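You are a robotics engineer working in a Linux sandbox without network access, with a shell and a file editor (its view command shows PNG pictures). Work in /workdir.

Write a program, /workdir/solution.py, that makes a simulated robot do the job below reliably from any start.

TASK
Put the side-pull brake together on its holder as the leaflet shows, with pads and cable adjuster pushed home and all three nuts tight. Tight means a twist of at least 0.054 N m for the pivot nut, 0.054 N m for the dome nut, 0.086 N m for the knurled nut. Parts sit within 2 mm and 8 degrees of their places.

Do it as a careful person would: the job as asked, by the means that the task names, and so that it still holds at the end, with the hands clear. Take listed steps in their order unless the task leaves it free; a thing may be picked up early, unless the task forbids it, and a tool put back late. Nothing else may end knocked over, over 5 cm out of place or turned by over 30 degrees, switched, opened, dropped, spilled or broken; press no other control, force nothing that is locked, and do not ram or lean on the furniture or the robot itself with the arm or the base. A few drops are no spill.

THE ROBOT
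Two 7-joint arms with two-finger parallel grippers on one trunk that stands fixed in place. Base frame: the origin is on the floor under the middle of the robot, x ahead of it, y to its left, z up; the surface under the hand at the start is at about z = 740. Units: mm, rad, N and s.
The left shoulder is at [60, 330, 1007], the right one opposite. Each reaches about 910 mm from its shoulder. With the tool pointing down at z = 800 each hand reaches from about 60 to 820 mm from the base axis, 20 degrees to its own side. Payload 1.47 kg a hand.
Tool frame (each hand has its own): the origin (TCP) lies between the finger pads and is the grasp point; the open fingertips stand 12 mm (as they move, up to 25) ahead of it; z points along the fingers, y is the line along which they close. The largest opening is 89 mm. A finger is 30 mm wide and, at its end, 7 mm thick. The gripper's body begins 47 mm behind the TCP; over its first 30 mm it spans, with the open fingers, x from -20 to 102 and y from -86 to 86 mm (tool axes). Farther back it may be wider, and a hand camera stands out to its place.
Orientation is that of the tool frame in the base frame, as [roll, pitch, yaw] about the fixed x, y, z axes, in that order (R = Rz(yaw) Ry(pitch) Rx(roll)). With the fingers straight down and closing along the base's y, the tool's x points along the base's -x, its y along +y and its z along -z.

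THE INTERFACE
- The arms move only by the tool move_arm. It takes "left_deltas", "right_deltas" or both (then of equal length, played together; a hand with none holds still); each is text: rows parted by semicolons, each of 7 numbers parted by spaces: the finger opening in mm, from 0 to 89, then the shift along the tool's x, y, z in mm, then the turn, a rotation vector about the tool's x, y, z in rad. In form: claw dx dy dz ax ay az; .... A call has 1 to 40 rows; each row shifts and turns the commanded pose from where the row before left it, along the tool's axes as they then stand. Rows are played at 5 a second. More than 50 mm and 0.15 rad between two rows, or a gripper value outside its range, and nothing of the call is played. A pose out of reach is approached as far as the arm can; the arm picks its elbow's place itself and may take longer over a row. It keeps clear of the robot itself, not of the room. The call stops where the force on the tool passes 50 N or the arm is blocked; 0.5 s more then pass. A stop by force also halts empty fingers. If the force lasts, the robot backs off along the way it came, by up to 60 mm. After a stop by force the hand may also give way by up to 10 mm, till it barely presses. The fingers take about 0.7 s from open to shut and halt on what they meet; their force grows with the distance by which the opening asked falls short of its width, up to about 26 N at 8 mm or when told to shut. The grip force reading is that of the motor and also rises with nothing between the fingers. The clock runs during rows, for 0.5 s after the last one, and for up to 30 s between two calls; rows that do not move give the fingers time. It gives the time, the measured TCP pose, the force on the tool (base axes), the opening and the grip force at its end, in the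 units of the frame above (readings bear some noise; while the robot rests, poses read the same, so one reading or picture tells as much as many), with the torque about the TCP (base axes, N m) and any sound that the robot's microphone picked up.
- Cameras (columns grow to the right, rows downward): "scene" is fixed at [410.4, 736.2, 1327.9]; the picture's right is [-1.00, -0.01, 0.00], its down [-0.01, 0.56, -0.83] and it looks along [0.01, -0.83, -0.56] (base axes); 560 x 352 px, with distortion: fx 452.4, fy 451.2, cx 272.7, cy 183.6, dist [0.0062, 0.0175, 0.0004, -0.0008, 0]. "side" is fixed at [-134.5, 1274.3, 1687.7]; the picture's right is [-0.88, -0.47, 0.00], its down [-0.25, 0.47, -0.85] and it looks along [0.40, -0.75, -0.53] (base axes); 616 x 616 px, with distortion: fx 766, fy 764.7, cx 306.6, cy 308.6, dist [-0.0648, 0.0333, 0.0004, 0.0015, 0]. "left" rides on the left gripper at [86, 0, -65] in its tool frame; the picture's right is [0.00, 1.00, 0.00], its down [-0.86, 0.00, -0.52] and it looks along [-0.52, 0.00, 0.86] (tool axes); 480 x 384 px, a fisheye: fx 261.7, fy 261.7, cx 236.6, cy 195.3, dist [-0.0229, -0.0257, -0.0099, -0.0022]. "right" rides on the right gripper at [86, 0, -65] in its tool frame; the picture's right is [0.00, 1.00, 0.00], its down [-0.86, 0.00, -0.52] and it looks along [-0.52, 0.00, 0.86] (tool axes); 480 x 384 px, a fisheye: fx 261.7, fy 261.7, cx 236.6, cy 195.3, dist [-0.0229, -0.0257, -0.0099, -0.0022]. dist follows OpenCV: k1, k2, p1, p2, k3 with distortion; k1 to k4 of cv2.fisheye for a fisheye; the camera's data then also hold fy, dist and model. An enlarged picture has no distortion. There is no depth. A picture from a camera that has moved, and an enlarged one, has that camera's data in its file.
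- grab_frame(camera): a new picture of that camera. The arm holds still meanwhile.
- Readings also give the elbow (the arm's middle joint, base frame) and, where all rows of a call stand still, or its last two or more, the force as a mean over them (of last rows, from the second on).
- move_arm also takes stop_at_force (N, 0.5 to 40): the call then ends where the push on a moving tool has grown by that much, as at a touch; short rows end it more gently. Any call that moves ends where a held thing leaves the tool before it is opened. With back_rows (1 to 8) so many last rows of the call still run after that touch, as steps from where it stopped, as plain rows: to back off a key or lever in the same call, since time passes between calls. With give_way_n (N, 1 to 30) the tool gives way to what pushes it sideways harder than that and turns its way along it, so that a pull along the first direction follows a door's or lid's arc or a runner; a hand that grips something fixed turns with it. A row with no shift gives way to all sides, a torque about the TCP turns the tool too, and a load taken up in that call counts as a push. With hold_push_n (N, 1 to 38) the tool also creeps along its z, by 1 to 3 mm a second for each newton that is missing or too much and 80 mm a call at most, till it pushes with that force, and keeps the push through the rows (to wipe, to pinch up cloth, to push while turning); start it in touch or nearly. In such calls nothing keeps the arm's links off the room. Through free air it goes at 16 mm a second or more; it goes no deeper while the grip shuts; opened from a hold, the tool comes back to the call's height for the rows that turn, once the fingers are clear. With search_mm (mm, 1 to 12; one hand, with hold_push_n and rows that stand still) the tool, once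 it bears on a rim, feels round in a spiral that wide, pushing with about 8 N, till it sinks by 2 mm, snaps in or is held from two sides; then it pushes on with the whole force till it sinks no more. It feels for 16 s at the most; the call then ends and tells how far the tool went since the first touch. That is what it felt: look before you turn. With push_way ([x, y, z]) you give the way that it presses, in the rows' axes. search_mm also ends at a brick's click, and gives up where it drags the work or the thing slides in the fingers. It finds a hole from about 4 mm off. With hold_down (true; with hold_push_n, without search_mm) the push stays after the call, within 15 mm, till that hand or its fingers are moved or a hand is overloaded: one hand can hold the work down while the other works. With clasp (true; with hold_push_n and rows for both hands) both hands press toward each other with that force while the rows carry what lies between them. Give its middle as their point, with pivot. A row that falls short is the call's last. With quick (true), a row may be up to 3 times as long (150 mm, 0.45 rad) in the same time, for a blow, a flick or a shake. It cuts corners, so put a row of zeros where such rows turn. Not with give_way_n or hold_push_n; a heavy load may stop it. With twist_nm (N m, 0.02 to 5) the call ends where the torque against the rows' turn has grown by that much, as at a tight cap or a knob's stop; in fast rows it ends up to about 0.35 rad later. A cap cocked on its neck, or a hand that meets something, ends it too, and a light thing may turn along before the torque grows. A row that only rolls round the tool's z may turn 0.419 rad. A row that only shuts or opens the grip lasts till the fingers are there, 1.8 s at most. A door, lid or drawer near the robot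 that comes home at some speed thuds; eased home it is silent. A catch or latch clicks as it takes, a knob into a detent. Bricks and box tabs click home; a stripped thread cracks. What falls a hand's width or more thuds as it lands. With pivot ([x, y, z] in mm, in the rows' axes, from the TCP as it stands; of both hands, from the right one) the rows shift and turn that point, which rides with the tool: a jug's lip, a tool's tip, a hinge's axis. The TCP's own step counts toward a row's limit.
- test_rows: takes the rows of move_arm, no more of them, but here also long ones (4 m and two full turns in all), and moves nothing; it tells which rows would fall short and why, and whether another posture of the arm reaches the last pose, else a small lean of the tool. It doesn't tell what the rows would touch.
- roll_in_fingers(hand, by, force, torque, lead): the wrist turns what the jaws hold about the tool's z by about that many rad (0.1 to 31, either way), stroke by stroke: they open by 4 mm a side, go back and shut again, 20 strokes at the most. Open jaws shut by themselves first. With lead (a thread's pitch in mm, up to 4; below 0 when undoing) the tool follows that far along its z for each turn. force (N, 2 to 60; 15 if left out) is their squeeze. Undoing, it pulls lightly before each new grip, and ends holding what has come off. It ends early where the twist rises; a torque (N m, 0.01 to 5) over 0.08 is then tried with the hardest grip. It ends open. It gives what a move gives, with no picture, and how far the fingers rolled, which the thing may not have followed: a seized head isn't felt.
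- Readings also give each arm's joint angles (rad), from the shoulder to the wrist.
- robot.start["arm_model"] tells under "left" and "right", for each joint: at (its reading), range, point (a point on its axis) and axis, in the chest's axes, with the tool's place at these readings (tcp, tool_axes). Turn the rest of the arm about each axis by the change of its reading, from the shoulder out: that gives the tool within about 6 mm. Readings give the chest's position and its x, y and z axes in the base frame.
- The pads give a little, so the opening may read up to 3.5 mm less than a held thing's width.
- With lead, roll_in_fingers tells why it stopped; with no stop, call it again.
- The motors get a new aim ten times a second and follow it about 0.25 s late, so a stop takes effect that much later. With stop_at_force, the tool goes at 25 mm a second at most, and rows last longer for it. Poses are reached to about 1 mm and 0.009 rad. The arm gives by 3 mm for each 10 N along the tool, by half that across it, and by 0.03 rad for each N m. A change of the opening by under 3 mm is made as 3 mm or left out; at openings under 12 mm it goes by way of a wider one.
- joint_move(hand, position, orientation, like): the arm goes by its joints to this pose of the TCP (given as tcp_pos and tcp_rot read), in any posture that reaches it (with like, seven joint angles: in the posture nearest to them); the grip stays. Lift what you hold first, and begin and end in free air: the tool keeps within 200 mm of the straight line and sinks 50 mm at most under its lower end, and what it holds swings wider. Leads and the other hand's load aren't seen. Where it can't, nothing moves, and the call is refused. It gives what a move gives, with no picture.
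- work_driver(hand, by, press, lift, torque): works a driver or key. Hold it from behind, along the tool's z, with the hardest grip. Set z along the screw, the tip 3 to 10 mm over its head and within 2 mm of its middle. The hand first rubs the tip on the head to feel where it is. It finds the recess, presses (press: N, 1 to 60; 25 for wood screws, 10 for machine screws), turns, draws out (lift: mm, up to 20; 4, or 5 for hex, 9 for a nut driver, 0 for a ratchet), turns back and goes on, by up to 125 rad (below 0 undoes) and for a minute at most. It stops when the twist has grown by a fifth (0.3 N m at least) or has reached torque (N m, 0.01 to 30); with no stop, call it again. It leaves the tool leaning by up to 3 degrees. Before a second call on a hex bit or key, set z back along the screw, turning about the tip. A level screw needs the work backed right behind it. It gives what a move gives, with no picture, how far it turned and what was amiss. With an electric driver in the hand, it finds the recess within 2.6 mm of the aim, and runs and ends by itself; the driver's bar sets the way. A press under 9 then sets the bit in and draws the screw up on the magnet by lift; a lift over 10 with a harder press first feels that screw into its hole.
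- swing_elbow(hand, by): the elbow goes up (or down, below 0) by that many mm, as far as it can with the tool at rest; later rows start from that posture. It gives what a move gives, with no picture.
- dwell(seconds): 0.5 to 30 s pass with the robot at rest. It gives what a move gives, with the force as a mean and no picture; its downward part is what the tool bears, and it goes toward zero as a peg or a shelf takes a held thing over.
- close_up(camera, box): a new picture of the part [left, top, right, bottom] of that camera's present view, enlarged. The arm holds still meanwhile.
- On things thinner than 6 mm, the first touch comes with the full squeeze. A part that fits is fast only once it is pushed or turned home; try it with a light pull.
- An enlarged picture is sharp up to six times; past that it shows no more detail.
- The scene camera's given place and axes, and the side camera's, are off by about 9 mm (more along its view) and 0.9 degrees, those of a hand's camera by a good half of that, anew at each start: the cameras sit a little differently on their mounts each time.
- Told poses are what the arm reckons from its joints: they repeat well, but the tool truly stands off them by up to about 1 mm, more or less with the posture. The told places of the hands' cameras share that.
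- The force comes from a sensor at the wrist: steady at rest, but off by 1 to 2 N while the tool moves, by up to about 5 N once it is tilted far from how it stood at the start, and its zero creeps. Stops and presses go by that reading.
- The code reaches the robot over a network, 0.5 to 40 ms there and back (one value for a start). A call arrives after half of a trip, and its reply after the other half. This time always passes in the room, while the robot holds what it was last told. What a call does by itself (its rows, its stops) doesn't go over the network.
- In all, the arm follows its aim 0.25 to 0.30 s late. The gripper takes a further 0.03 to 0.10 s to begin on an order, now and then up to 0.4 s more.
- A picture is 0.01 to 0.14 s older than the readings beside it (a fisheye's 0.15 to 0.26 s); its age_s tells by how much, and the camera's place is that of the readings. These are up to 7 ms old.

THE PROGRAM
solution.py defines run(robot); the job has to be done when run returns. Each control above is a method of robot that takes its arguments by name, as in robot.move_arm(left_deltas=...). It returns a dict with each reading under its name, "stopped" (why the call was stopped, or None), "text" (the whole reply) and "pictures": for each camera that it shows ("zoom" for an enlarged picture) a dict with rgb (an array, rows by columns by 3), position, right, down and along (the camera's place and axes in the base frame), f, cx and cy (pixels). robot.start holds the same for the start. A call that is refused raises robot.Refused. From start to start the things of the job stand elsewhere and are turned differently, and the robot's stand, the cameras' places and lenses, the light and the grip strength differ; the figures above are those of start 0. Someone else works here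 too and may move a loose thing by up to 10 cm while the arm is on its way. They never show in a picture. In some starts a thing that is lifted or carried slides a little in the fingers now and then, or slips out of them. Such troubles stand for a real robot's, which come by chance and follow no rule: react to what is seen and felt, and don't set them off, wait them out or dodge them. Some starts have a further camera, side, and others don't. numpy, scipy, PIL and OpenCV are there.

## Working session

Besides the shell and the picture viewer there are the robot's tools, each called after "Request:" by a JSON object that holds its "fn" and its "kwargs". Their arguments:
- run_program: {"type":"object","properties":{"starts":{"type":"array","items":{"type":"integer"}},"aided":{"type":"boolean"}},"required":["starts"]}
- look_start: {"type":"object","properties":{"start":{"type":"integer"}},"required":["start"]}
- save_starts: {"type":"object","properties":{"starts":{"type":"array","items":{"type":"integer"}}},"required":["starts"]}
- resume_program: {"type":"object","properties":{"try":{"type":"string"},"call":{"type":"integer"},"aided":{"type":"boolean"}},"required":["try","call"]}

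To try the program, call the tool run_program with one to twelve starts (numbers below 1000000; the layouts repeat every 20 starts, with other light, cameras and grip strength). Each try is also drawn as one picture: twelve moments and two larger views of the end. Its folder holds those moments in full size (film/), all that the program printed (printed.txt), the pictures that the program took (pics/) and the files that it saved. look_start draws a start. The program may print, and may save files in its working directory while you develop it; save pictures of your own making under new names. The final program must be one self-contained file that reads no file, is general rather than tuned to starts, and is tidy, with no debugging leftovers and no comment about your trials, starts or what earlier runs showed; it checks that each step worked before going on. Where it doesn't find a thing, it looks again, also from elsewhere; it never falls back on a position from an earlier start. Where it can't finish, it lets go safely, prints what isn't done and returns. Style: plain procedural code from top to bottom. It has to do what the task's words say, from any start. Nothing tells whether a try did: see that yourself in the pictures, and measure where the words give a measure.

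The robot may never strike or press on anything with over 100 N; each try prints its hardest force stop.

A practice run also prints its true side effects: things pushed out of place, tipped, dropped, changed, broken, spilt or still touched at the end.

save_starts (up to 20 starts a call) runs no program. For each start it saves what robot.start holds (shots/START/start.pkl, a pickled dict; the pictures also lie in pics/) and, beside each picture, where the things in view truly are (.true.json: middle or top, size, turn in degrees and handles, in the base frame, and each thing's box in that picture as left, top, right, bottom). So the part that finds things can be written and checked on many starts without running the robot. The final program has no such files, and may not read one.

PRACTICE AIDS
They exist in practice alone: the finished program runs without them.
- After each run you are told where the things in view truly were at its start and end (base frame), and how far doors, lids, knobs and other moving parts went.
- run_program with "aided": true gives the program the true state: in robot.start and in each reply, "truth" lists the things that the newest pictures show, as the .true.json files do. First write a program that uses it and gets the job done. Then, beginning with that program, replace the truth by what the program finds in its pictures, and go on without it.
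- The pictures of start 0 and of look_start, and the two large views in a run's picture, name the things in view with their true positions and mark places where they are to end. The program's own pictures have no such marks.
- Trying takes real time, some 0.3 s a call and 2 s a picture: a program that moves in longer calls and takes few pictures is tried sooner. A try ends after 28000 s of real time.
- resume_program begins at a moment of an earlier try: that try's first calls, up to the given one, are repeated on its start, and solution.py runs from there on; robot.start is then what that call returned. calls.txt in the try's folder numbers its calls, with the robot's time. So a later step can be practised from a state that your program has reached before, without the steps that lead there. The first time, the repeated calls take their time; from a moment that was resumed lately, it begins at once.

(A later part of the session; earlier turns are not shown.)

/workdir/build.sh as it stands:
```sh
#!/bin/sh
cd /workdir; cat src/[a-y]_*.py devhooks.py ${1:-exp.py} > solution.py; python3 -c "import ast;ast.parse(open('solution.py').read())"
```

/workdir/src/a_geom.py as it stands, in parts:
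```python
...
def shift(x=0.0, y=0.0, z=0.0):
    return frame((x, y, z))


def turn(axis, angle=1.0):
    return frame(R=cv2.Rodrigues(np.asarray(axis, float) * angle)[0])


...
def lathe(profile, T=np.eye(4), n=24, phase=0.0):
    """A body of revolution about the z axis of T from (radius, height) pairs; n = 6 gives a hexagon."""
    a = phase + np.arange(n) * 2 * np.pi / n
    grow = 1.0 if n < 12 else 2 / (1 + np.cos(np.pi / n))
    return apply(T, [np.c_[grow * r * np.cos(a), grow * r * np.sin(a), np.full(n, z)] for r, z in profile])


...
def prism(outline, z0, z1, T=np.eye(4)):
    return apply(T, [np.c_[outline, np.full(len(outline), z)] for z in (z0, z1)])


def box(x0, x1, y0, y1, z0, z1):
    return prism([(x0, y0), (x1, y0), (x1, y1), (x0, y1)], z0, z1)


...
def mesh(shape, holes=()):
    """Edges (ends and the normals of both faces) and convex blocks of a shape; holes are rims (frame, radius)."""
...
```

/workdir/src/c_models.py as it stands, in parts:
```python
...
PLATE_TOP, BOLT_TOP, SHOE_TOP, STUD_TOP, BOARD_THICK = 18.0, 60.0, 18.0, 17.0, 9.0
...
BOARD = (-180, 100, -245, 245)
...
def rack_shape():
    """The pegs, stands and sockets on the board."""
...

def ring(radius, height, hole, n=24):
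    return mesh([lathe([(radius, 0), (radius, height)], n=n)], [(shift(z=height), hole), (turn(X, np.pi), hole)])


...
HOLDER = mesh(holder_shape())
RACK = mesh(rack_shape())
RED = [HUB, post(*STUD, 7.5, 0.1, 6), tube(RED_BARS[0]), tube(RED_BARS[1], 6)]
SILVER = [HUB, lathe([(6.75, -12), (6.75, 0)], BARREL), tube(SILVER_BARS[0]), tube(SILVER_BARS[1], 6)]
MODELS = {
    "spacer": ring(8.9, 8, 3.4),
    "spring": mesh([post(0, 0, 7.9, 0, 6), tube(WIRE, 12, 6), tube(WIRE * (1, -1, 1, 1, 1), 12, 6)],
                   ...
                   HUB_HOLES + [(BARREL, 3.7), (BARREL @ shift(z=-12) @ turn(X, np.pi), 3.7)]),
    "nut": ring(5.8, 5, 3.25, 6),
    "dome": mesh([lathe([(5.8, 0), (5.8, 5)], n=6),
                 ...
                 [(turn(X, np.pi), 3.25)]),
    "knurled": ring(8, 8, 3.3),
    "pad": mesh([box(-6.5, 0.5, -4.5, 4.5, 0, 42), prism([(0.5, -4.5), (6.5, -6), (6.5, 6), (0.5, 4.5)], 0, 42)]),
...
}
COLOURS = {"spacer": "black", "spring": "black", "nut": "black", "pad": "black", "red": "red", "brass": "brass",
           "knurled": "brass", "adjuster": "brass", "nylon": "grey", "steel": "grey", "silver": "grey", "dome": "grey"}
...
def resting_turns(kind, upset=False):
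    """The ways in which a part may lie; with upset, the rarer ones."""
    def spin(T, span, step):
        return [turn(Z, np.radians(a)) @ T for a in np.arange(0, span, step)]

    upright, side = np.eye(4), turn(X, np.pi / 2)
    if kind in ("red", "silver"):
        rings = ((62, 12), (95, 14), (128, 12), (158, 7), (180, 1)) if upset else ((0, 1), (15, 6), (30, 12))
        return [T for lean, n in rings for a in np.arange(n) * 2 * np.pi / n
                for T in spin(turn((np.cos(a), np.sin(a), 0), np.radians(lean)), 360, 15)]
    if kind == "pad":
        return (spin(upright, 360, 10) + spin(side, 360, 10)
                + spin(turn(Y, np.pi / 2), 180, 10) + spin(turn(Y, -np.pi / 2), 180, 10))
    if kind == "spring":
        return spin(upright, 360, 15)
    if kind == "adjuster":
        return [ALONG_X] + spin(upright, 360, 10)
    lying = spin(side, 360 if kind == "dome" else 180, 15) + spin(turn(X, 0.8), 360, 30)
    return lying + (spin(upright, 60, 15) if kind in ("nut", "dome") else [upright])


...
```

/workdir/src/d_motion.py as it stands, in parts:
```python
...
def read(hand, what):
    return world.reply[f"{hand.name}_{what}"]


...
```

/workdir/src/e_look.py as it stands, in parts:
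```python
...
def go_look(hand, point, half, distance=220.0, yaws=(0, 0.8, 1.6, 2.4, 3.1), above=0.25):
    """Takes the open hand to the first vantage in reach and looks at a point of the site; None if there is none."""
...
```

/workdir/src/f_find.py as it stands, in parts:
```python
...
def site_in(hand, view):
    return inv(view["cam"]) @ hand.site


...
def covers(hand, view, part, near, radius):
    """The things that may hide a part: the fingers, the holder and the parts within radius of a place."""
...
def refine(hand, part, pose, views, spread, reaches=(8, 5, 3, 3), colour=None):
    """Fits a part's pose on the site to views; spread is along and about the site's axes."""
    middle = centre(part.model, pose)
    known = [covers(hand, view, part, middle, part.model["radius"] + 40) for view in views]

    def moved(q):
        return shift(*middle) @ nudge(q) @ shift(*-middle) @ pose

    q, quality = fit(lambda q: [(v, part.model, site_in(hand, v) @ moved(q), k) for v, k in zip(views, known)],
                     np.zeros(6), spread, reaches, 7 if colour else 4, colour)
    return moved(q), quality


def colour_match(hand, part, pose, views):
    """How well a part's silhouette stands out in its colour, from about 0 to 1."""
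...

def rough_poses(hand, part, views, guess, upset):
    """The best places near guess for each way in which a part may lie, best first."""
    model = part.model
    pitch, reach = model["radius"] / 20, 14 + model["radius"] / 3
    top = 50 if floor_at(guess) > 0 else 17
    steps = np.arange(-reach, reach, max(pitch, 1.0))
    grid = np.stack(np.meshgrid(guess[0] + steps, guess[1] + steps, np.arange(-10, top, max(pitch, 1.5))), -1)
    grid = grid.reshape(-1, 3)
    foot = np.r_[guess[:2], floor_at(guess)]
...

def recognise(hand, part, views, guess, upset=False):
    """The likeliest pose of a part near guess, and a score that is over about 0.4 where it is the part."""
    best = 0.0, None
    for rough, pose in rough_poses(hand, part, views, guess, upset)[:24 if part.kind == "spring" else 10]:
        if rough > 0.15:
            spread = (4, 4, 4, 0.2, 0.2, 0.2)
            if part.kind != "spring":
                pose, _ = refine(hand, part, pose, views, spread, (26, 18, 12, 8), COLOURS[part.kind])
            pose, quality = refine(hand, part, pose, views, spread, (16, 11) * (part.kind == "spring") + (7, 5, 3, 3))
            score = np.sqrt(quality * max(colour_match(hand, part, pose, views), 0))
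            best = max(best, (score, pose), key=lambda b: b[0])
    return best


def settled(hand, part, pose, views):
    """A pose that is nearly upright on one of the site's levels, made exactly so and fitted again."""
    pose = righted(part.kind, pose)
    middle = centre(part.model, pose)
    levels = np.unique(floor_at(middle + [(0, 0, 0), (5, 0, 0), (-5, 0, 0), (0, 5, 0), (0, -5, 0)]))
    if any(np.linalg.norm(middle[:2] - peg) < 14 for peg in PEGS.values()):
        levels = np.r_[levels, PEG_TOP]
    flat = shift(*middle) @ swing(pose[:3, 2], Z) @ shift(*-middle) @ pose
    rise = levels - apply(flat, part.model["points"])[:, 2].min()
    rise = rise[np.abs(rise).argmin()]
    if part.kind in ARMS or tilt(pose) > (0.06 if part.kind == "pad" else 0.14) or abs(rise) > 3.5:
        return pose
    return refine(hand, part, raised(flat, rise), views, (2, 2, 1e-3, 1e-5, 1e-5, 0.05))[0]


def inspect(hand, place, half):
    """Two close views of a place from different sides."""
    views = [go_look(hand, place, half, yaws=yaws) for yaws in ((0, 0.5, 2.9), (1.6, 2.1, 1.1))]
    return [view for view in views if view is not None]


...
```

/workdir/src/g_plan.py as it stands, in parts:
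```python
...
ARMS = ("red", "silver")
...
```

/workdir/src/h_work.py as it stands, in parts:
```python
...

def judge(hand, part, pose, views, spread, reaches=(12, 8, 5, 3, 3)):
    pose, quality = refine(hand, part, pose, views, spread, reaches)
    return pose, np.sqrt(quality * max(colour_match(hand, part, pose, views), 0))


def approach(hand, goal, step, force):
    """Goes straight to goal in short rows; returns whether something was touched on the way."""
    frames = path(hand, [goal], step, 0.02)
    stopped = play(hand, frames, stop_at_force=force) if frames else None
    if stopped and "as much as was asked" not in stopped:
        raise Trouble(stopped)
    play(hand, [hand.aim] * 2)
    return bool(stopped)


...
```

View /workdir/pics/a.png

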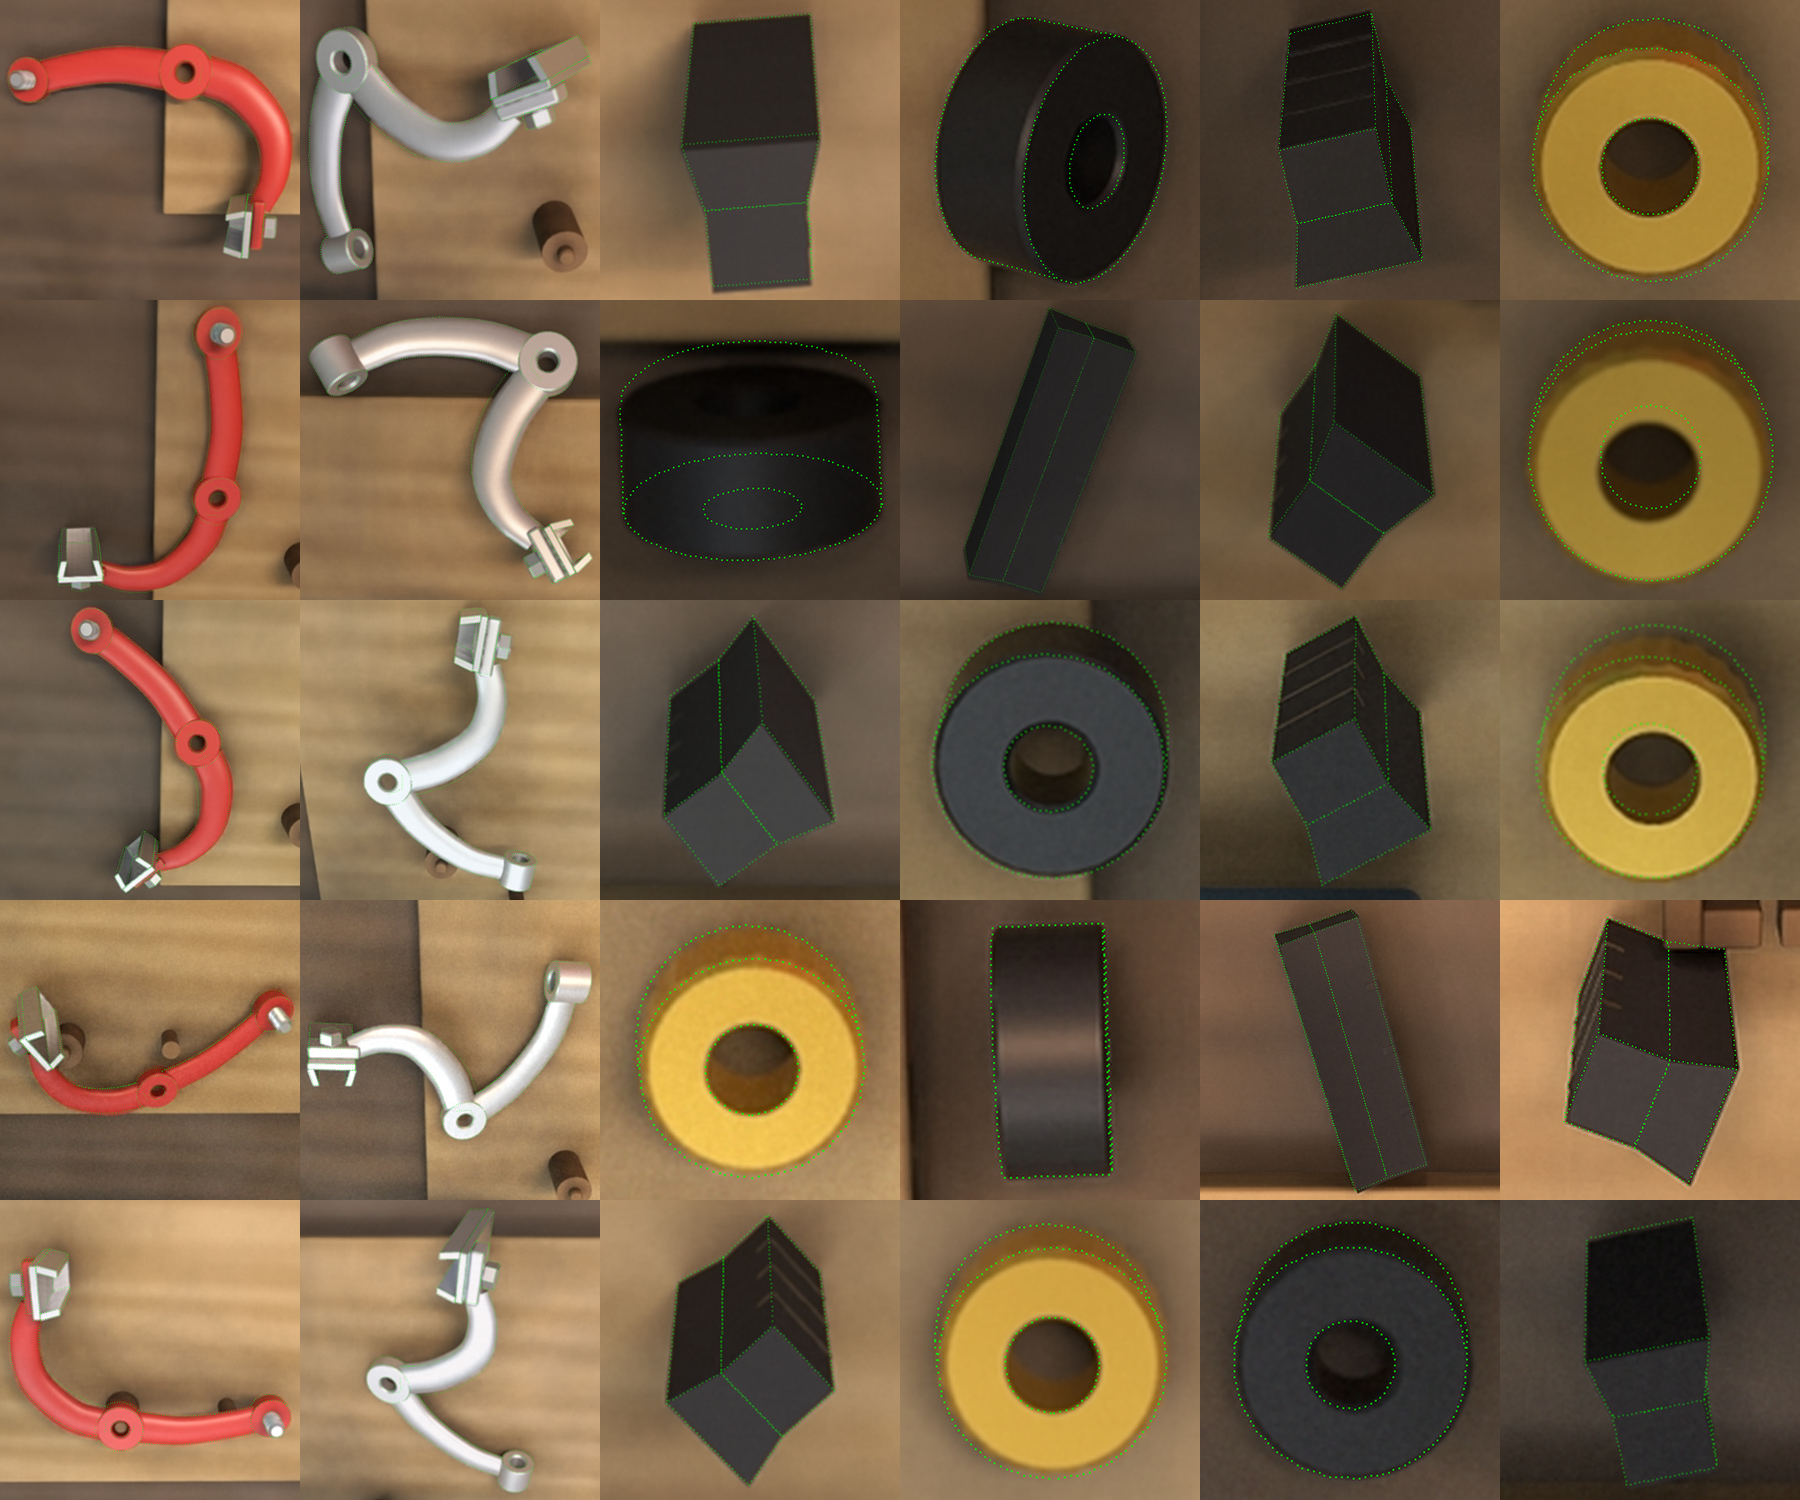

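```bash
cd /workdir; python3 - <<'EOF'
s=open('src/c_models.py').read()
s=s.replace('''def ring(radius, height, hole, n=24):
    return mesh([lathe([(radius, 0), (radius, height)], n=n)], [(shift(z=height), hole), (turn(X, np.pi), hole)])
''','''def ring(radius, height, hole, bevel=0.0, n=24):
    profile = [(radius, 0), (radius, height)]
    if bevel:
        profile = [(radius - bevel, 0), (radius, 1.45 * bevel), (radius, height - 1.45 * bevel), (radius - bevel, height)]
    return mesh([lathe(profile, n=n)], [(shift(z=height), hole), (turn(X, np.pi), hole)])
''')
s=s.replace('"spacer": ring(8.9, 8, 3.4)','"spacer": ring(8.95, 8, 3.5, 0.3)').replace('"nut": ring(5.8, 5, 3.25, 6)','"nut": ring(5.8, 5, 3.25, n=6)').replace('"knurled": ring(8, 8, 3.3)','"knurled": ring(7.9, 8, 3.3, 0.55)')
s=s.replace('''COLOURS = {''','''MODELS["pad"]["edges"] = mesh([prism([(-6.5, -4.5), (0.5, -4.5), (6.5, -6), (6.5, 6), (0.5, 4.5), (-6.5, 4.5)], 0, 42)])["edges"]
COLOURS = {''')
s=s.replace("RACK = mesh(rack_shape())","RACK = mesh(rack_shape())\nSLAB = mesh([box(*BOARD, -BOARD_THICK, -1.5)])")
s=s.replace("return (spin(upright, 360, 10) + spin(side, 360, 10)","return (spin(upright, 360, 10) + spin(side @ turn(Z, -0.115), 360, 10)")
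open('src/c_models.py','w').write(s)
s=open('src/f_find.py').read()
a=s.index('def recognise('); b=s.index('def settled(')
s=s[:a]+'''def recognise(hand, part, views, guess, upset=False):
    """The likeliest pose of a part near guess, and a score that is over about 0.45 where it is the part."""
    best, tried = (0.0, None), []
    for rough, pose in rough_poses(hand, part, views, guess, upset):
        face = 0 if part.kind in ARMS else tuple(pose[2, :3].round(1))
        if rough < 0.15 or tried.count(face) >= {"spring": 24, "red": 8, "silver": 8}.get(part.kind, 3):
            continue
        tried.append(face)
        if part.kind in ARMS:
            pose, _ = refine(hand, part, pose, views, (4, 4, 4, 0.2, 0.2, 0.2), (26, 18, 12, 8), COLOURS[part.kind])
        pose, score = judge(hand, part, pose, views, (3, 3, 3, 0.12, 0.12, 0.15), (14, 10, 7, 5, 3, 3))
        best = max(best, (score, pose), key=lambda b: b[0])
    return best


'''+s[b:]
s=s.replace('''def rough_poses(''','''def judge(hand, part, pose, views, spread, reaches=(12, 8, 5, 3, 3)):
    """A fitted pose and a score of how well both the edges and the colour agree with it."""
    pose, quality = refine(hand, part, pose, views, spread, reaches)
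    return pose, np.sqrt(quality * max(colour_match(hand, part, pose, views), 0))


def rough_poses(''')
s=s.replace('''    known = [covers(hand, view, part, middle, part.model["radius"] + 40) for view in views]
''','''    known = [covers(hand, view, part, middle, part.model["radius"] + 40) + [(SLAB, site_in(hand, view))]
             for view in views]
''')
s=s.replace('''    views = [go_look(hand, place, half, yaws=yaws) for yaws in ((0, 0.5, 2.9), (1.6, 2.1, 1.1))]''','''    views = [go_look(hand, place, half, 220, yaws, 0.1) for yaws in ((0, 0.5, 3.1), (1.9, 1.5, 2.4, 1.1))]''')
open('src/f_find.py','w').write(s)
s=open('src/h_work.py').read()
a=s.index('def judge('); b=s.index('def approach(')
open('src/h_work.py','w').write(s[:a]+s[b:])
EOF
python3 t5.py runs/009* runs/010* | grep -v -e red -e silver | cut -c1-100; ./build.sh
```

```text
009_start5 pad 0.84 q0.78 dc [1.2  0.5  0.41] yaw -175/-176 tilt 1/0 low 0.1 0.6s 
009_start5 spacer 0.81 q0.79 dc [ 0.35 -1.27  0.97] yaw 89/5 tilt 53/52 low -9.0 0.2s 
009_start5 pad 0.78 q0.80 dc [ 0.51 -0.93  0.22] yaw 12/12 tilt 0/0 low -9.4 0.6s 
009_start5 knurled 0.90 q0.89 dc [ 0.15 -0.79  0.1 ] yaw -93/-125 tilt 0/0 low -0.6 0.3s 
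009_start7 spacer 0.47 q0.41 dc [-4.5  -0.41  8.63] yaw 0/92 tilt 93/90 low 0.0 0.3s 
009_start7 pad 0.57 q0.45 dc [-0.72 -0.33 -0.58] yaw 70/-110 tilt 91/90 low -11.9 0.5s 
009_start7 pad 0.84 q0.76 dc [-0.83  0.31 -0.74] yaw 144/144 tilt 0/0 low -0.2 0.6s 
009_start7 knurled 0.74 q0.61 dc [-0.98 -0.18  0.76] yaw -90/17 tilt 2/0 low 1.1 0.2s 
010_start0 pad 0.78 q0.80 dc [-0.72 -0.18  0.28] yaw 128/128 tilt 0/0 low -9.0 0.6s 
010_start0 spacer 0.69 q0.73 dc [ 0.58 -0.63  3.37] yaw -91/47 tilt 1/0 low 3.7 0.2s 
010_start0 pad 0.88 q0.85 dc [ 0.45 -0.67  1.79] yaw 28/28 tilt 0/0 low 2.3 0.6s 
010_start0 knurled 0.77 q0.70 dc [ 0.36 -0.73  1.49] yaw -89/-174 tilt 3/0 low 1.6 0.2s 
010_start11 knurled 0.87 q0.83 dc [-0.18  0.46 -1.79] yaw -91/162 tilt 0/0 low -1.2 0.2s 
010_start11 spacer 0.67 q0.80 dc [ 1.26 -0.6  -0.6 ] yaw -88/2 tilt 89/90 low -9.4 0.2s 
010_start11 pad 0.68 q0.65 dc [ 1.06 -0.11 -1.08] yaw -73/-73 tilt 90/90 low -10.2 0.5s 
010_start11 pad 0.84 q0.78 dc [ 1.19  0.28 -0.4 ] yaw 68/68 tilt 0/0 low -0.2 0.6s 
010_start3 pad 0.84 q0.85 dc [-0.35 -0.12  0.17] yaw -47/-47 tilt 0/0 low -0.8 0.5s 
010_start3 knurled 0.78 q0.70 dc [-0.39 -0.07  1.17] yaw -90/-141 tilt 1/0 low 0.0 0.2s 
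010_start3 spacer 0.65 q0.64 dc [-0.52  0.39 -1.83] yaw -90/-110 tilt 2/0 low -8.8 0.2s 
010_start3 pad 0.59 q0.72 dc [-0.69  0.41 -2.83] yaw -168/-168 tilt 0/0 low -9.5 0.5s 
```

Request:
{"fn": "run_program", "kwargs": {"starts": [2]}}

```text
start 2: the program crashed; ended at 269 s after 204 calls; force stops 0; side effects: none; picture: runs/013_start2/film.png
truly, at the start (base frame, mm): pivot spacer middle [634.0, 170.0, 753.0], turned 36.0 degrees; return spring middle [585.0, 170.0, 760.0], turned -90.0 degrees; brass washer middle [520.0, 245.0, 758.0], turned -90.0 degrees; red brake arm middle [590.0, -148.0, 759.0], turned -24.0 degrees; nylon washer middle [520.0, 200.0, 758.0], turned -90.0 degrees; silver brake arm middle [414.0, -212.0, 751.0], turned 6.0 degrees; brass washer middle [520.0, 155.0, 758.0], turned -90.0 degrees; brake pad middle [344.0, 96.0, 761.0], turned -37.0 degrees; brake pad middle [516.0, 124.0, 770.0], turned -23.0 degrees; cable adjuster middle [392.0, 245.0, 755.0], turned -90.0 degrees; cable washer middle [460.0, 155.0, 758.0], turned -90.0 degrees; pivot nut middle [460.0, 245.0, 759.0], turned -90.0 degrees; dome nut middle [460.0, 200.0, 762.0], turned -90.0 degrees; knurled nut middle [430.0, 9.0, 753.0], turned 36.0 degrees; brake holder middle [521.0, 36.0, 779.0], turned -90.0 degrees; brake board middle [495.0, 30.0, 758.0], turned -90.0 degrees
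truly, at the end (base frame, mm): pivot spacer middle [535.0, 30.0, 771.0], turned 75.0 degrees; return spring middle [525.0, 30.0, 778.0], turned -89.0 degrees; brass washer middle [520.0, 245.0, 758.0], turned -90.0 degrees; red brake arm middle [590.0, -148.0, 759.0], turned -24.0 degrees; nylon washer middle [520.0, 200.0, 758.0], turned -90.0 degrees; silver brake arm middle [414.0, -212.0, 751.0], turned 6.0 degrees; brass washer middle [527.0, 135.0, 757.0], turned 58.0 degrees; brake pad middle [344.0, 96.0, 761.0], turned -37.0 degrees; brake pad middle [516.0, 124.0, 770.0], turned -24.0 degrees; cable adjuster middle [392.0, 245.0, 755.0], turned -90.0 degrees; cable washer middle [460.0, 155.0, 758.0], turned -90.0 degrees; pivot nut middle [460.0, 245.0, 759.0], turned -90.0 degrees; dome nut middle [460.0, 200.0, 762.0], turned -90.0 degrees; knurled nut middle [430.0, 9.0, 753.0], turned 36.0 degrees; brake holder middle [521.0, 36.0, 779.0], turned -90.0 degrees; brake board middle [495.0, 30.0, 758.0], turned -90.0 degrees
Traceback (most recent call last):
  File "solution.py", line 1384, in run
    pick(plan,part); lower_onto_pin(plan,part,BOLT_TOP); let_go(plan.hand,plan.gap,45)
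    ~~~~^^^^^^^^^^^
  File "solution.py", line 1254, in pick
    move(hand, raised(hand.aim, 30), step=10)
    ~~~~^^^^^^^^^^^^^^^^^^^^^^^^^^^^^^^^^^^^^
  File "solution.py", line 580, in move
    raise Trouble(stopped)
<run_path>.Trouble: stopped in row 5 (left hand): the held thing left the tool; the commanded pose is now the measured one
```

```bash
cd /workdir; cat runs/013_start2/log.txt | grep -v '(array' | cut -c1-200
```

```text
14 calibrated right 4 [ 2.2 -0.1  4.3  1.4 -2.6 -1.   0.8  0.6 -3.  -0.3 -0.1  0.1 -0. ] 0.63 [533.64  29.11 749.01]
38 examined [  77. -163.    5.] [('red', 0.71)]
51 examined [-110. -223.    5.] [('silver', 0.72)]
61 examined [ -22. -251.    5.] [('pad', 0.26), ('spacer', 0.19)]
71 examined [ 179. -211.    5.] [('pad', 0.25), ('spacer', 0.25)]
80 examined [-107. -250.    5.] [('pad', 0.25), ('spacer', 0.27)]
93 examined [-74.  38.   5.] [('pad', 0.0), ('spacer', 0.0)]
104 examined [-136. -250.    5.] [('pad', 0.21), ('spacer', 0.27)]
116 examined [-105.  -21.    5.] [('knurled', 0.81)]
133 calibrated left 4 [ -2.9  -3.   17.6  -1.1  -2.    1.5   6.2  -3.8 -15.5  -4.3  -0.2  -0.1  -0. ] 0.61 [535.3   30.88 750.43]
157 examined [-10.  91.   5.] [('pad', 0.76), ('spacer', 0.41)]
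170 examined [ 99. 140.   5.] [('pad', 0.27), ('spacer', 0.63)]
182 examined [-190.   66.    5.] [('pad', 0.8)]
182 PLAN pivot spacer left 0.0 26 [ 0.   0.  26.1] yaws 0.68 1.57 18.0
191 hover pivot spacer 0.55 [-0.5 -0.3 -0. ] 48
198 reached False [-0.06 -0.11  0.05] [-0.4, 0.3, 0.1]
199 closed 17.9 18 27.4 [-0.2, 0.1, -0.1]
206 held pivot spacer [ 0.28 -0.13  0.  ] [ 0.   0.8 -0.1] 0.76 site [-0.44  0.64 -0.59] 0.63 49
207 above [ 0.08 -0.15  3.88]
210 entry False [-0.22  0.69 -2.42] [0.1, -2.3, 1.3]
213 down True [-0.03  0.76 30.98] [1.5, -3.9, -2.0]
217 seat pivot spacer 0.54 [0.25 0.06 0.52] [0.4 0.1 0.1] 50
217 STATE saved
217 PLAN return spring left 0.0 27 [ 1.4  0.  24.6] yaws 1.57 1.57 26.0
221 hover return spring 0.72 [-1.   0.4 -0. ] 51
228 reached False [ 0.03 -0.57 -0.04] [-0.2, 0.5, 0.0]
229 closed 18.5 18.8 27.7 [-0.5, 0.2, 0.0]
235 held return spring [-0.35 -0.23  0.  ] [-0.   0.4  1.3] 0.63 site [-0.35  0.52 -0.57] 0.66 52
236 above [ 0.03 -0.16  4.16]
239 entry False [ 0.43 -0.15 -3.24] [-0.5, 0.3, -0.1]
246 down False [-0.29 -0.55  0.16] [0.1, 0.4, 0.4]
250 seat return spring 0.04 [-0.29  0.06 -0.28] [0.  0.2 0.5] 53
250 STATE saved
250 PLAN first brass washer left 1.8 25 [ 0.   0.  22.3] yaws 1.05 1.57 32.4
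258 hover first brass washer 0.62 [-1.4 -0.3 -0. ] 54
264 reached False [ 0.29 -0.24 -0.51] [-0.2, 0.2, 0.2]
266 closed 16.8 16.6 28.2 [0.0, 0.3, 0.3]
```

```bash
cd /workdir && wc -l src/*.py && cat src/a_geom.py src/b_fit.py
```

```text
  144 src/a_geom.py
  138 src/b_fit.py
  177 src/c_models.py
  149 src/d_motion.py
  155 src/e_look.py
  228 src/f_find.py
  221 src/g_plan.py
  101 src/h_work.py
   40 src/i_job.py
 1353 total
from types import SimpleNamespace

import numpy as np
import cv2
from scipy.interpolate import CubicSpline
from scipy.spatial.transform import Rotation

X, Y, Z = np.eye(3)


# ---------------------------------------------------------------- frames

def unit(v):
    v = np.asarray(v, float)
    return v / np.maximum(np.linalg.norm(v, axis=-1, keepdims=True), 1e-12)


def frame(p=(0, 0, 0), R=None):
    T = np.eye(4)
    T[:3, 3] = p
    if R is not None:
        T[:3, :3] = R
    return T


def shift(x=0.0, y=0.0, z=0.0):
    return frame((x, y, z))


def turn(axis, angle=1.0):
    return frame(R=cv2.Rodrigues(np.asarray(axis, float) * angle)[0])


def nudge(v):
    """The frame of a shift v[:3] and a rotation vector v[3:]."""
    return frame(v[:3], cv2.Rodrigues(np.array(v[3:6], float))[0])


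def inv(T):
    return frame(-T[:3, :3].T @ T[:3, 3], T[:3, :3].T)


def apply(T, points):
    return np.asarray(points, float) @ T[:3, :3].T + T[:3, 3]


def rotvec(T):
    return Rotation.from_matrix(T[:3, :3]).as_rotvec()


def wrap(angle):
    return (angle + np.pi) % (2 * np.pi) - np.pi


def heading(v):
    return np.arctan2(v[1], v[0])


def tilt(T):
    return np.arccos(np.clip(T[2, 2], -1, 1))


def swing(a, b):
    """The shortest rotation that takes direction a to direction b."""
    a, b = unit(a), unit(b)
    axis = np.cross(a, b)
    if np.linalg.norm(axis) < 1e-9:
        axis = np.cross(a, X if abs(a[0]) < 0.9 else Y)
    return turn(unit(axis), np.arccos(np.clip(a @ b, -1, 1)))


# ---------------------------------------------------------------- shapes
# A shape is a list of lofts; a loft is an array of rings (rings x corners x 3) with convex bands between them.

def lathe(profile, T=np.eye(4), n=24, phase=0.0):
    """A body of revolution about the z axis of T from (radius, height) pairs; n = 6 gives a hexagon."""
    a = phase + np.arange(n) * 2 * np.pi / n
    grow = 1.0 if n < 12 else 2 / (1 + np.cos(np.pi / n))
    return apply(T, [np.c_[grow * r * np.cos(a), grow * r * np.sin(a), np.full(n, z)] for r, z in profile])


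def post(x, y, r, z0, z1, n=24):
    return lathe([(r, z0), (r, z1)], shift(x, y), n)


def prism(outline, z0, z1, T=np.eye(4)):
    return apply(T, [np.c_[outline, np.full(len(outline), z)] for z in (z0, z1)])


def box(x0, x1, y0, y1, z0, z1):
    return prism([(x0, y0), (x1, y0), (x1, y1), (x0, y1)], z0, z1)


def tube(knots, bands=10, n=12):
    """A bent bar of oval section through knots (x, y, z, half width, half height)."""
    spline = CubicSpline(np.linspace(0, 1, len(knots)), np.array(knots, float))
    s = np.linspace(0, 1, bands + 1)
    k, along = spline(s), unit(spline(s, 1)[:, :3])
    side = unit(np.cross(Z, along))
    up = np.cross(along, side)
    a = np.arange(n)[None, :, None] * 2 * np.pi / n
    return k[:, None, :3] + (side * k[:, 3:4])[:, None] * np.cos(a) + (up * k[:, 4:5])[:, None] * np.sin(a)


def placed(T, shape):
    return [apply(T, loft) for loft in shape]


def mesh(shape, holes=()):
    """Edges (ends and the normals of both faces) and convex blocks of a shape; holes are rims (frame, radius)."""
    edges, blocks = [], []
    for rings in shape:
        nxt = np.roll(rings, -1, 1)
        middle = rings.mean(1, keepdims=True)
        flat = unit(np.cross(rings - middle, nxt - middle).sum(1, keepdims=True))
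        way = np.sign(((middle[-1] - middle[0]) * flat.mean(0)).sum())
        flat = way * flat
        side = way * unit(np.cross(nxt[1:] - rings[:-1], rings[1:] - nxt[:-1]))
        ones = np.ones((1, rings.shape[1], 1))
        below, above = np.concatenate([-flat[:1] * ones, side]), np.concatenate([side, flat[-1:] * ones])
        edges.append(np.stack([rings[:-1], rings[1:], np.roll(side, 1, 1), side], 2).reshape(-1, 4, 3))
        edges.append(np.stack([rings, nxt, below, above], 2).reshape(-1, 4, 3))
        for k in range(len(side)):
            normals = np.concatenate([side[k], -flat[k], flat[k + 1]])
            reach = (normals @ rings[k:k + 2].reshape(-1, 3).T).max(1)
            blocks.append(np.c_[normals, reach][np.arange(26) % len(normals)])
    for T, radius in holes:
        rim = lathe([(radius, 0)], T)[0]
        up = np.tile(T[:3, 2], (len(rim), 1))
        edges.append(np.stack([rim, np.roll(rim, -1, 0), up, np.zeros_like(up)], 1))
    return {"shape": shape, "edges": np.concatenate(edges), "blocks": np.array(blocks, np.float32)}


def hidden(points, eye, blocks, slack=0.15):
    """Which points are behind one of the convex blocks, as seen from eye."""
    if len(points) == 0:
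        return np.zeros(0, bool)
    normals = blocks[..., :3]
    room = (blocks[..., 3] - slack - normals @ eye.astype(np.float32))[..., None]
    rate = normals @ (points - eye).T.astype(np.float32)
    t = room / np.where(np.abs(rate) < 1e-6, np.float32(1e-6), rate)
    enter = np.where(rate < 0, t, 0).max(1)
    leave = np.where(rate >= 0, t, 1).min(1)
    return (enter < np.minimum(leave, 1)).any(0)


# ---------------------------------------------------------------- fitting shapes to pictures
# A view is a dict: rgb, f, cx, cy and cam, the camera's frame (x right, y down, z along) in the base frame.

def project(view, points):
    """Pixels of points that are given in the camera's frame."""
    return points[..., :2] / np.maximum(points[..., 2:], 1.0) * view["f"] + (view["cx"], view["cy"])


def pixels(view, points):
    return project(view, apply(inv(view["cam"]), points))


def on_level(view, uv, z):
    """Where the rays through pixels uv meet the level plane at height z."""
    uv = np.asarray(uv, float)
    rays = np.concatenate([(uv - (view["cx"], view["cy"])) / view["f"], np.ones(uv.shape[:-1] + (1,))], -1)
    rays = rays @ view["cam"][:3, :3].T
    eye = view["cam"][:3, 3]
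    return eye + rays * ((z - eye[2]) / np.minimum(rays[..., 2:], -1e-3))


def tones(view):
    """The picture in lightness and two colour channels, with the dark range stretched."""
    if "tones" not in view:
        c = cv2.GaussianBlur(np.log(view["rgb"].astype(np.float32) + 25), (0, 0), 0.9)
        mix = np.array([[0.33, 0.34, 0.33], [1.0, -1.0, 0.0], [0.4, 0.4, -0.8]], np.float32)
        view["tones"] = c @ mix.T
    return view["tones"]


def outline(view, model, T, covers=(), spacing=5.0):
    """Points on the visible edges of a model whose frame in the camera's frame is T.

    Returns their places on the model, their pixels, the edges' normals in the picture (outward on the
    silhouette), which of them are on the silhouette, and (edge index, share of its length).
    """
    edges = model["edges"]
    eye = inv(T)[:3, 3]
    sight = unit(eye - edges[:, :2].mean(1))
    f1, f2 = (edges[:, 2] * sight).sum(1), (edges[:, 3] * sight).sum(1)
    sharp = (edges[:, 2] * edges[:, 3]).sum(1) < 0.6
    rim = f1 * f2 < 0
    index = np.flatnonzero(rim | (sharp & (np.maximum(f1, f2) > 0.15)))
    ends = project(view, apply(T, edges[index, :2]))
    length = np.linalg.norm(ends[:, 1] - ends[:, 0], axis=1)
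    total = np.cumsum(np.minimum(length, 2000))
    marks = np.arange(spacing / 2, total[-1], spacing)
    k = np.searchsorted(total, marks)
    share = 1 - (total[k] - marks) / np.minimum(length[k], 2000)
    e = edges[index[k]]
    points = e[:, 0] + (e[:, 1] - e[:, 0]) * share[:, None]
    seen = apply(T, points)
    uv = project(view, seen)
    h, w = view["rgb"].shape[:2]
    keep = (uv[:, 0] > 4) & (uv[:, 0] < w - 5) & (uv[:, 1] > 4) & (uv[:, 1] < h - 5) & (seen[:, 2] > 20)
    keep[keep] = ~hidden(points[keep], eye, model["blocks"])
    for cover, C in covers:
        keep[keep] = ~hidden(apply(inv(C), seen[keep]), inv(C)[:3, 3], cover["blocks"], cover.get("slack", 0.15))
    normal = unit(ends[k, 1] - ends[k, 0])[:, ::-1] * (1, -1)
    outward = project(view, apply(T, points + 0.1 * (e[:, 2] + e[:, 3]))) - uv
    normal *= np.where((normal * outward).sum(1) < 0, -1, 1)[:, None]
    return points[keep], uv[keep], normal[keep], rim[index[k]][keep], (index[k][keep], share[keep])


def profiles(image, uv, normal, reach):
    """The image along each normal, from -reach to +reach pixels."""
    steps = np.arange(-reach, reach + 1)
    total = 0
    for aside in (-1.5, 0, 1.5):
        at = (uv + aside * normal[:, ::-1] * (1, -1))[:, None] + normal[:, None] * steps[:, None]
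        total = total + cv2.remap(image, at.astype(np.float32), None, cv2.INTER_LINEAR, borderMode=cv2.BORDER_REPLICATE)
    return total / 3


def find_edges(view, uv, normal, reach):
    """For each point, how far along its normal the best edge lies, and how clear it is (0 to 1)."""
    line = profiles(tones(view), uv, normal, reach + 2)
    slope = np.linalg.norm(line[:, 2:] - line[:, :-2], axis=2) / 2
    mid = slope[:, 1:-1]
    peak = (mid >= slope[:, :-2]) & (mid > slope[:, 2:])
    steps = np.arange(-reach, reach + 1)
    clear = mid ** 2 / (mid ** 2 + 0.03 ** 2)
    k = (peak * clear * mid ** 0.3 * np.exp(-1.2 * (steps / reach) ** 2)).argmax(1)
    i = np.arange(len(k))
    a, b, c = slope[i, k], slope[i, k + 1], slope[i, k + 2]
    fine = np.clip((a - c) / np.minimum(2 * (a - 2 * b + c), -1e-9), -0.5, 0.5)
    return steps[k] + fine, (clear * peak)[i, k]


def find_borders(share, uv, normal, reach):
    """As find_edges, for where a map of shares falls from high inside to low outside."""
    line = profiles(share, uv, normal, reach + 4)
    fall = sum(line[:, 4 - k:line.shape[1] - 4 - k] - line[:, 4 + k:line.shape[1] - 4 + k] for k in (1, 2, 3, 4)) / 4
    steps = np.arange(-reach, reach + 1)
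    k = (fall * np.exp(-0.5 * (steps / reach) ** 2)).argmax(1)
    return steps[k], np.clip(1.5 * fall[np.arange(len(k)), k], 0, 1)


def fit(sights, start, spread, reaches=(12, 8, 5, 3, 3), spacing=5.0, colour=None):
    """Adjusts parameters until the models' edges lie on the pictures' edges.

    sights(q) lists (view, model, the model's frame in the camera's frame, covers). spread is how far each
    parameter may be from start. With colour, silhouettes are laid on the borders of that map of the views.
    Returns the parameters and the share of the edges that were found.
    """
    q, spread = np.array(start, float), np.array(spread, float)
    quality = 0.0
    for reach in reaches:
        found = []
        for view, model, T, covers in sights(q):
            points, uv, normal, rim = outline(view, model, T, covers, spacing)[:4]
            if len(uv) == 0:
                offset = clear = np.zeros(0)
            elif colour:
                offset, clear = find_borders(view[colour], uv, normal, reach)
                clear = clear * rim
            else:
                offset, clear = find_edges(view, uv, normal, reach)
            found.append((points, normal, (uv * normal).sum(1) + offset, clear))
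        clear = np.concatenate([f[3] for f in found])
        if len(clear) < 12:
            return q, 0.0

        def misses(p):
            return np.concatenate([(project(s[0], apply(s[2], f[0])) * f[1]).sum(1) - f[2]
                                   for s, f in zip(sights(p), found)])

        miss = misses(q)
        J = np.stack([(misses(q + 1e-4 * spread * d) - miss) * 1e4 for d in np.eye(len(q))], 1)
        step = np.zeros(len(q))
        for width in (0.6 * reach, 0.4 * reach, 0.25 * reach, 0.25 * reach):
            weight = 0.1 * clear / (1 + ((miss + J @ step) / width) ** 2) ** 2
            step = -np.linalg.solve((J.T * weight) @ J + np.eye(len(q)), (J.T * weight) @ miss + (q - start) / spread)
        q = q + step * spread
        quality = float(np.mean(clear * np.exp(-0.5 * ((miss + J @ step) / 1.2) ** 2)))
    return q, quality
```

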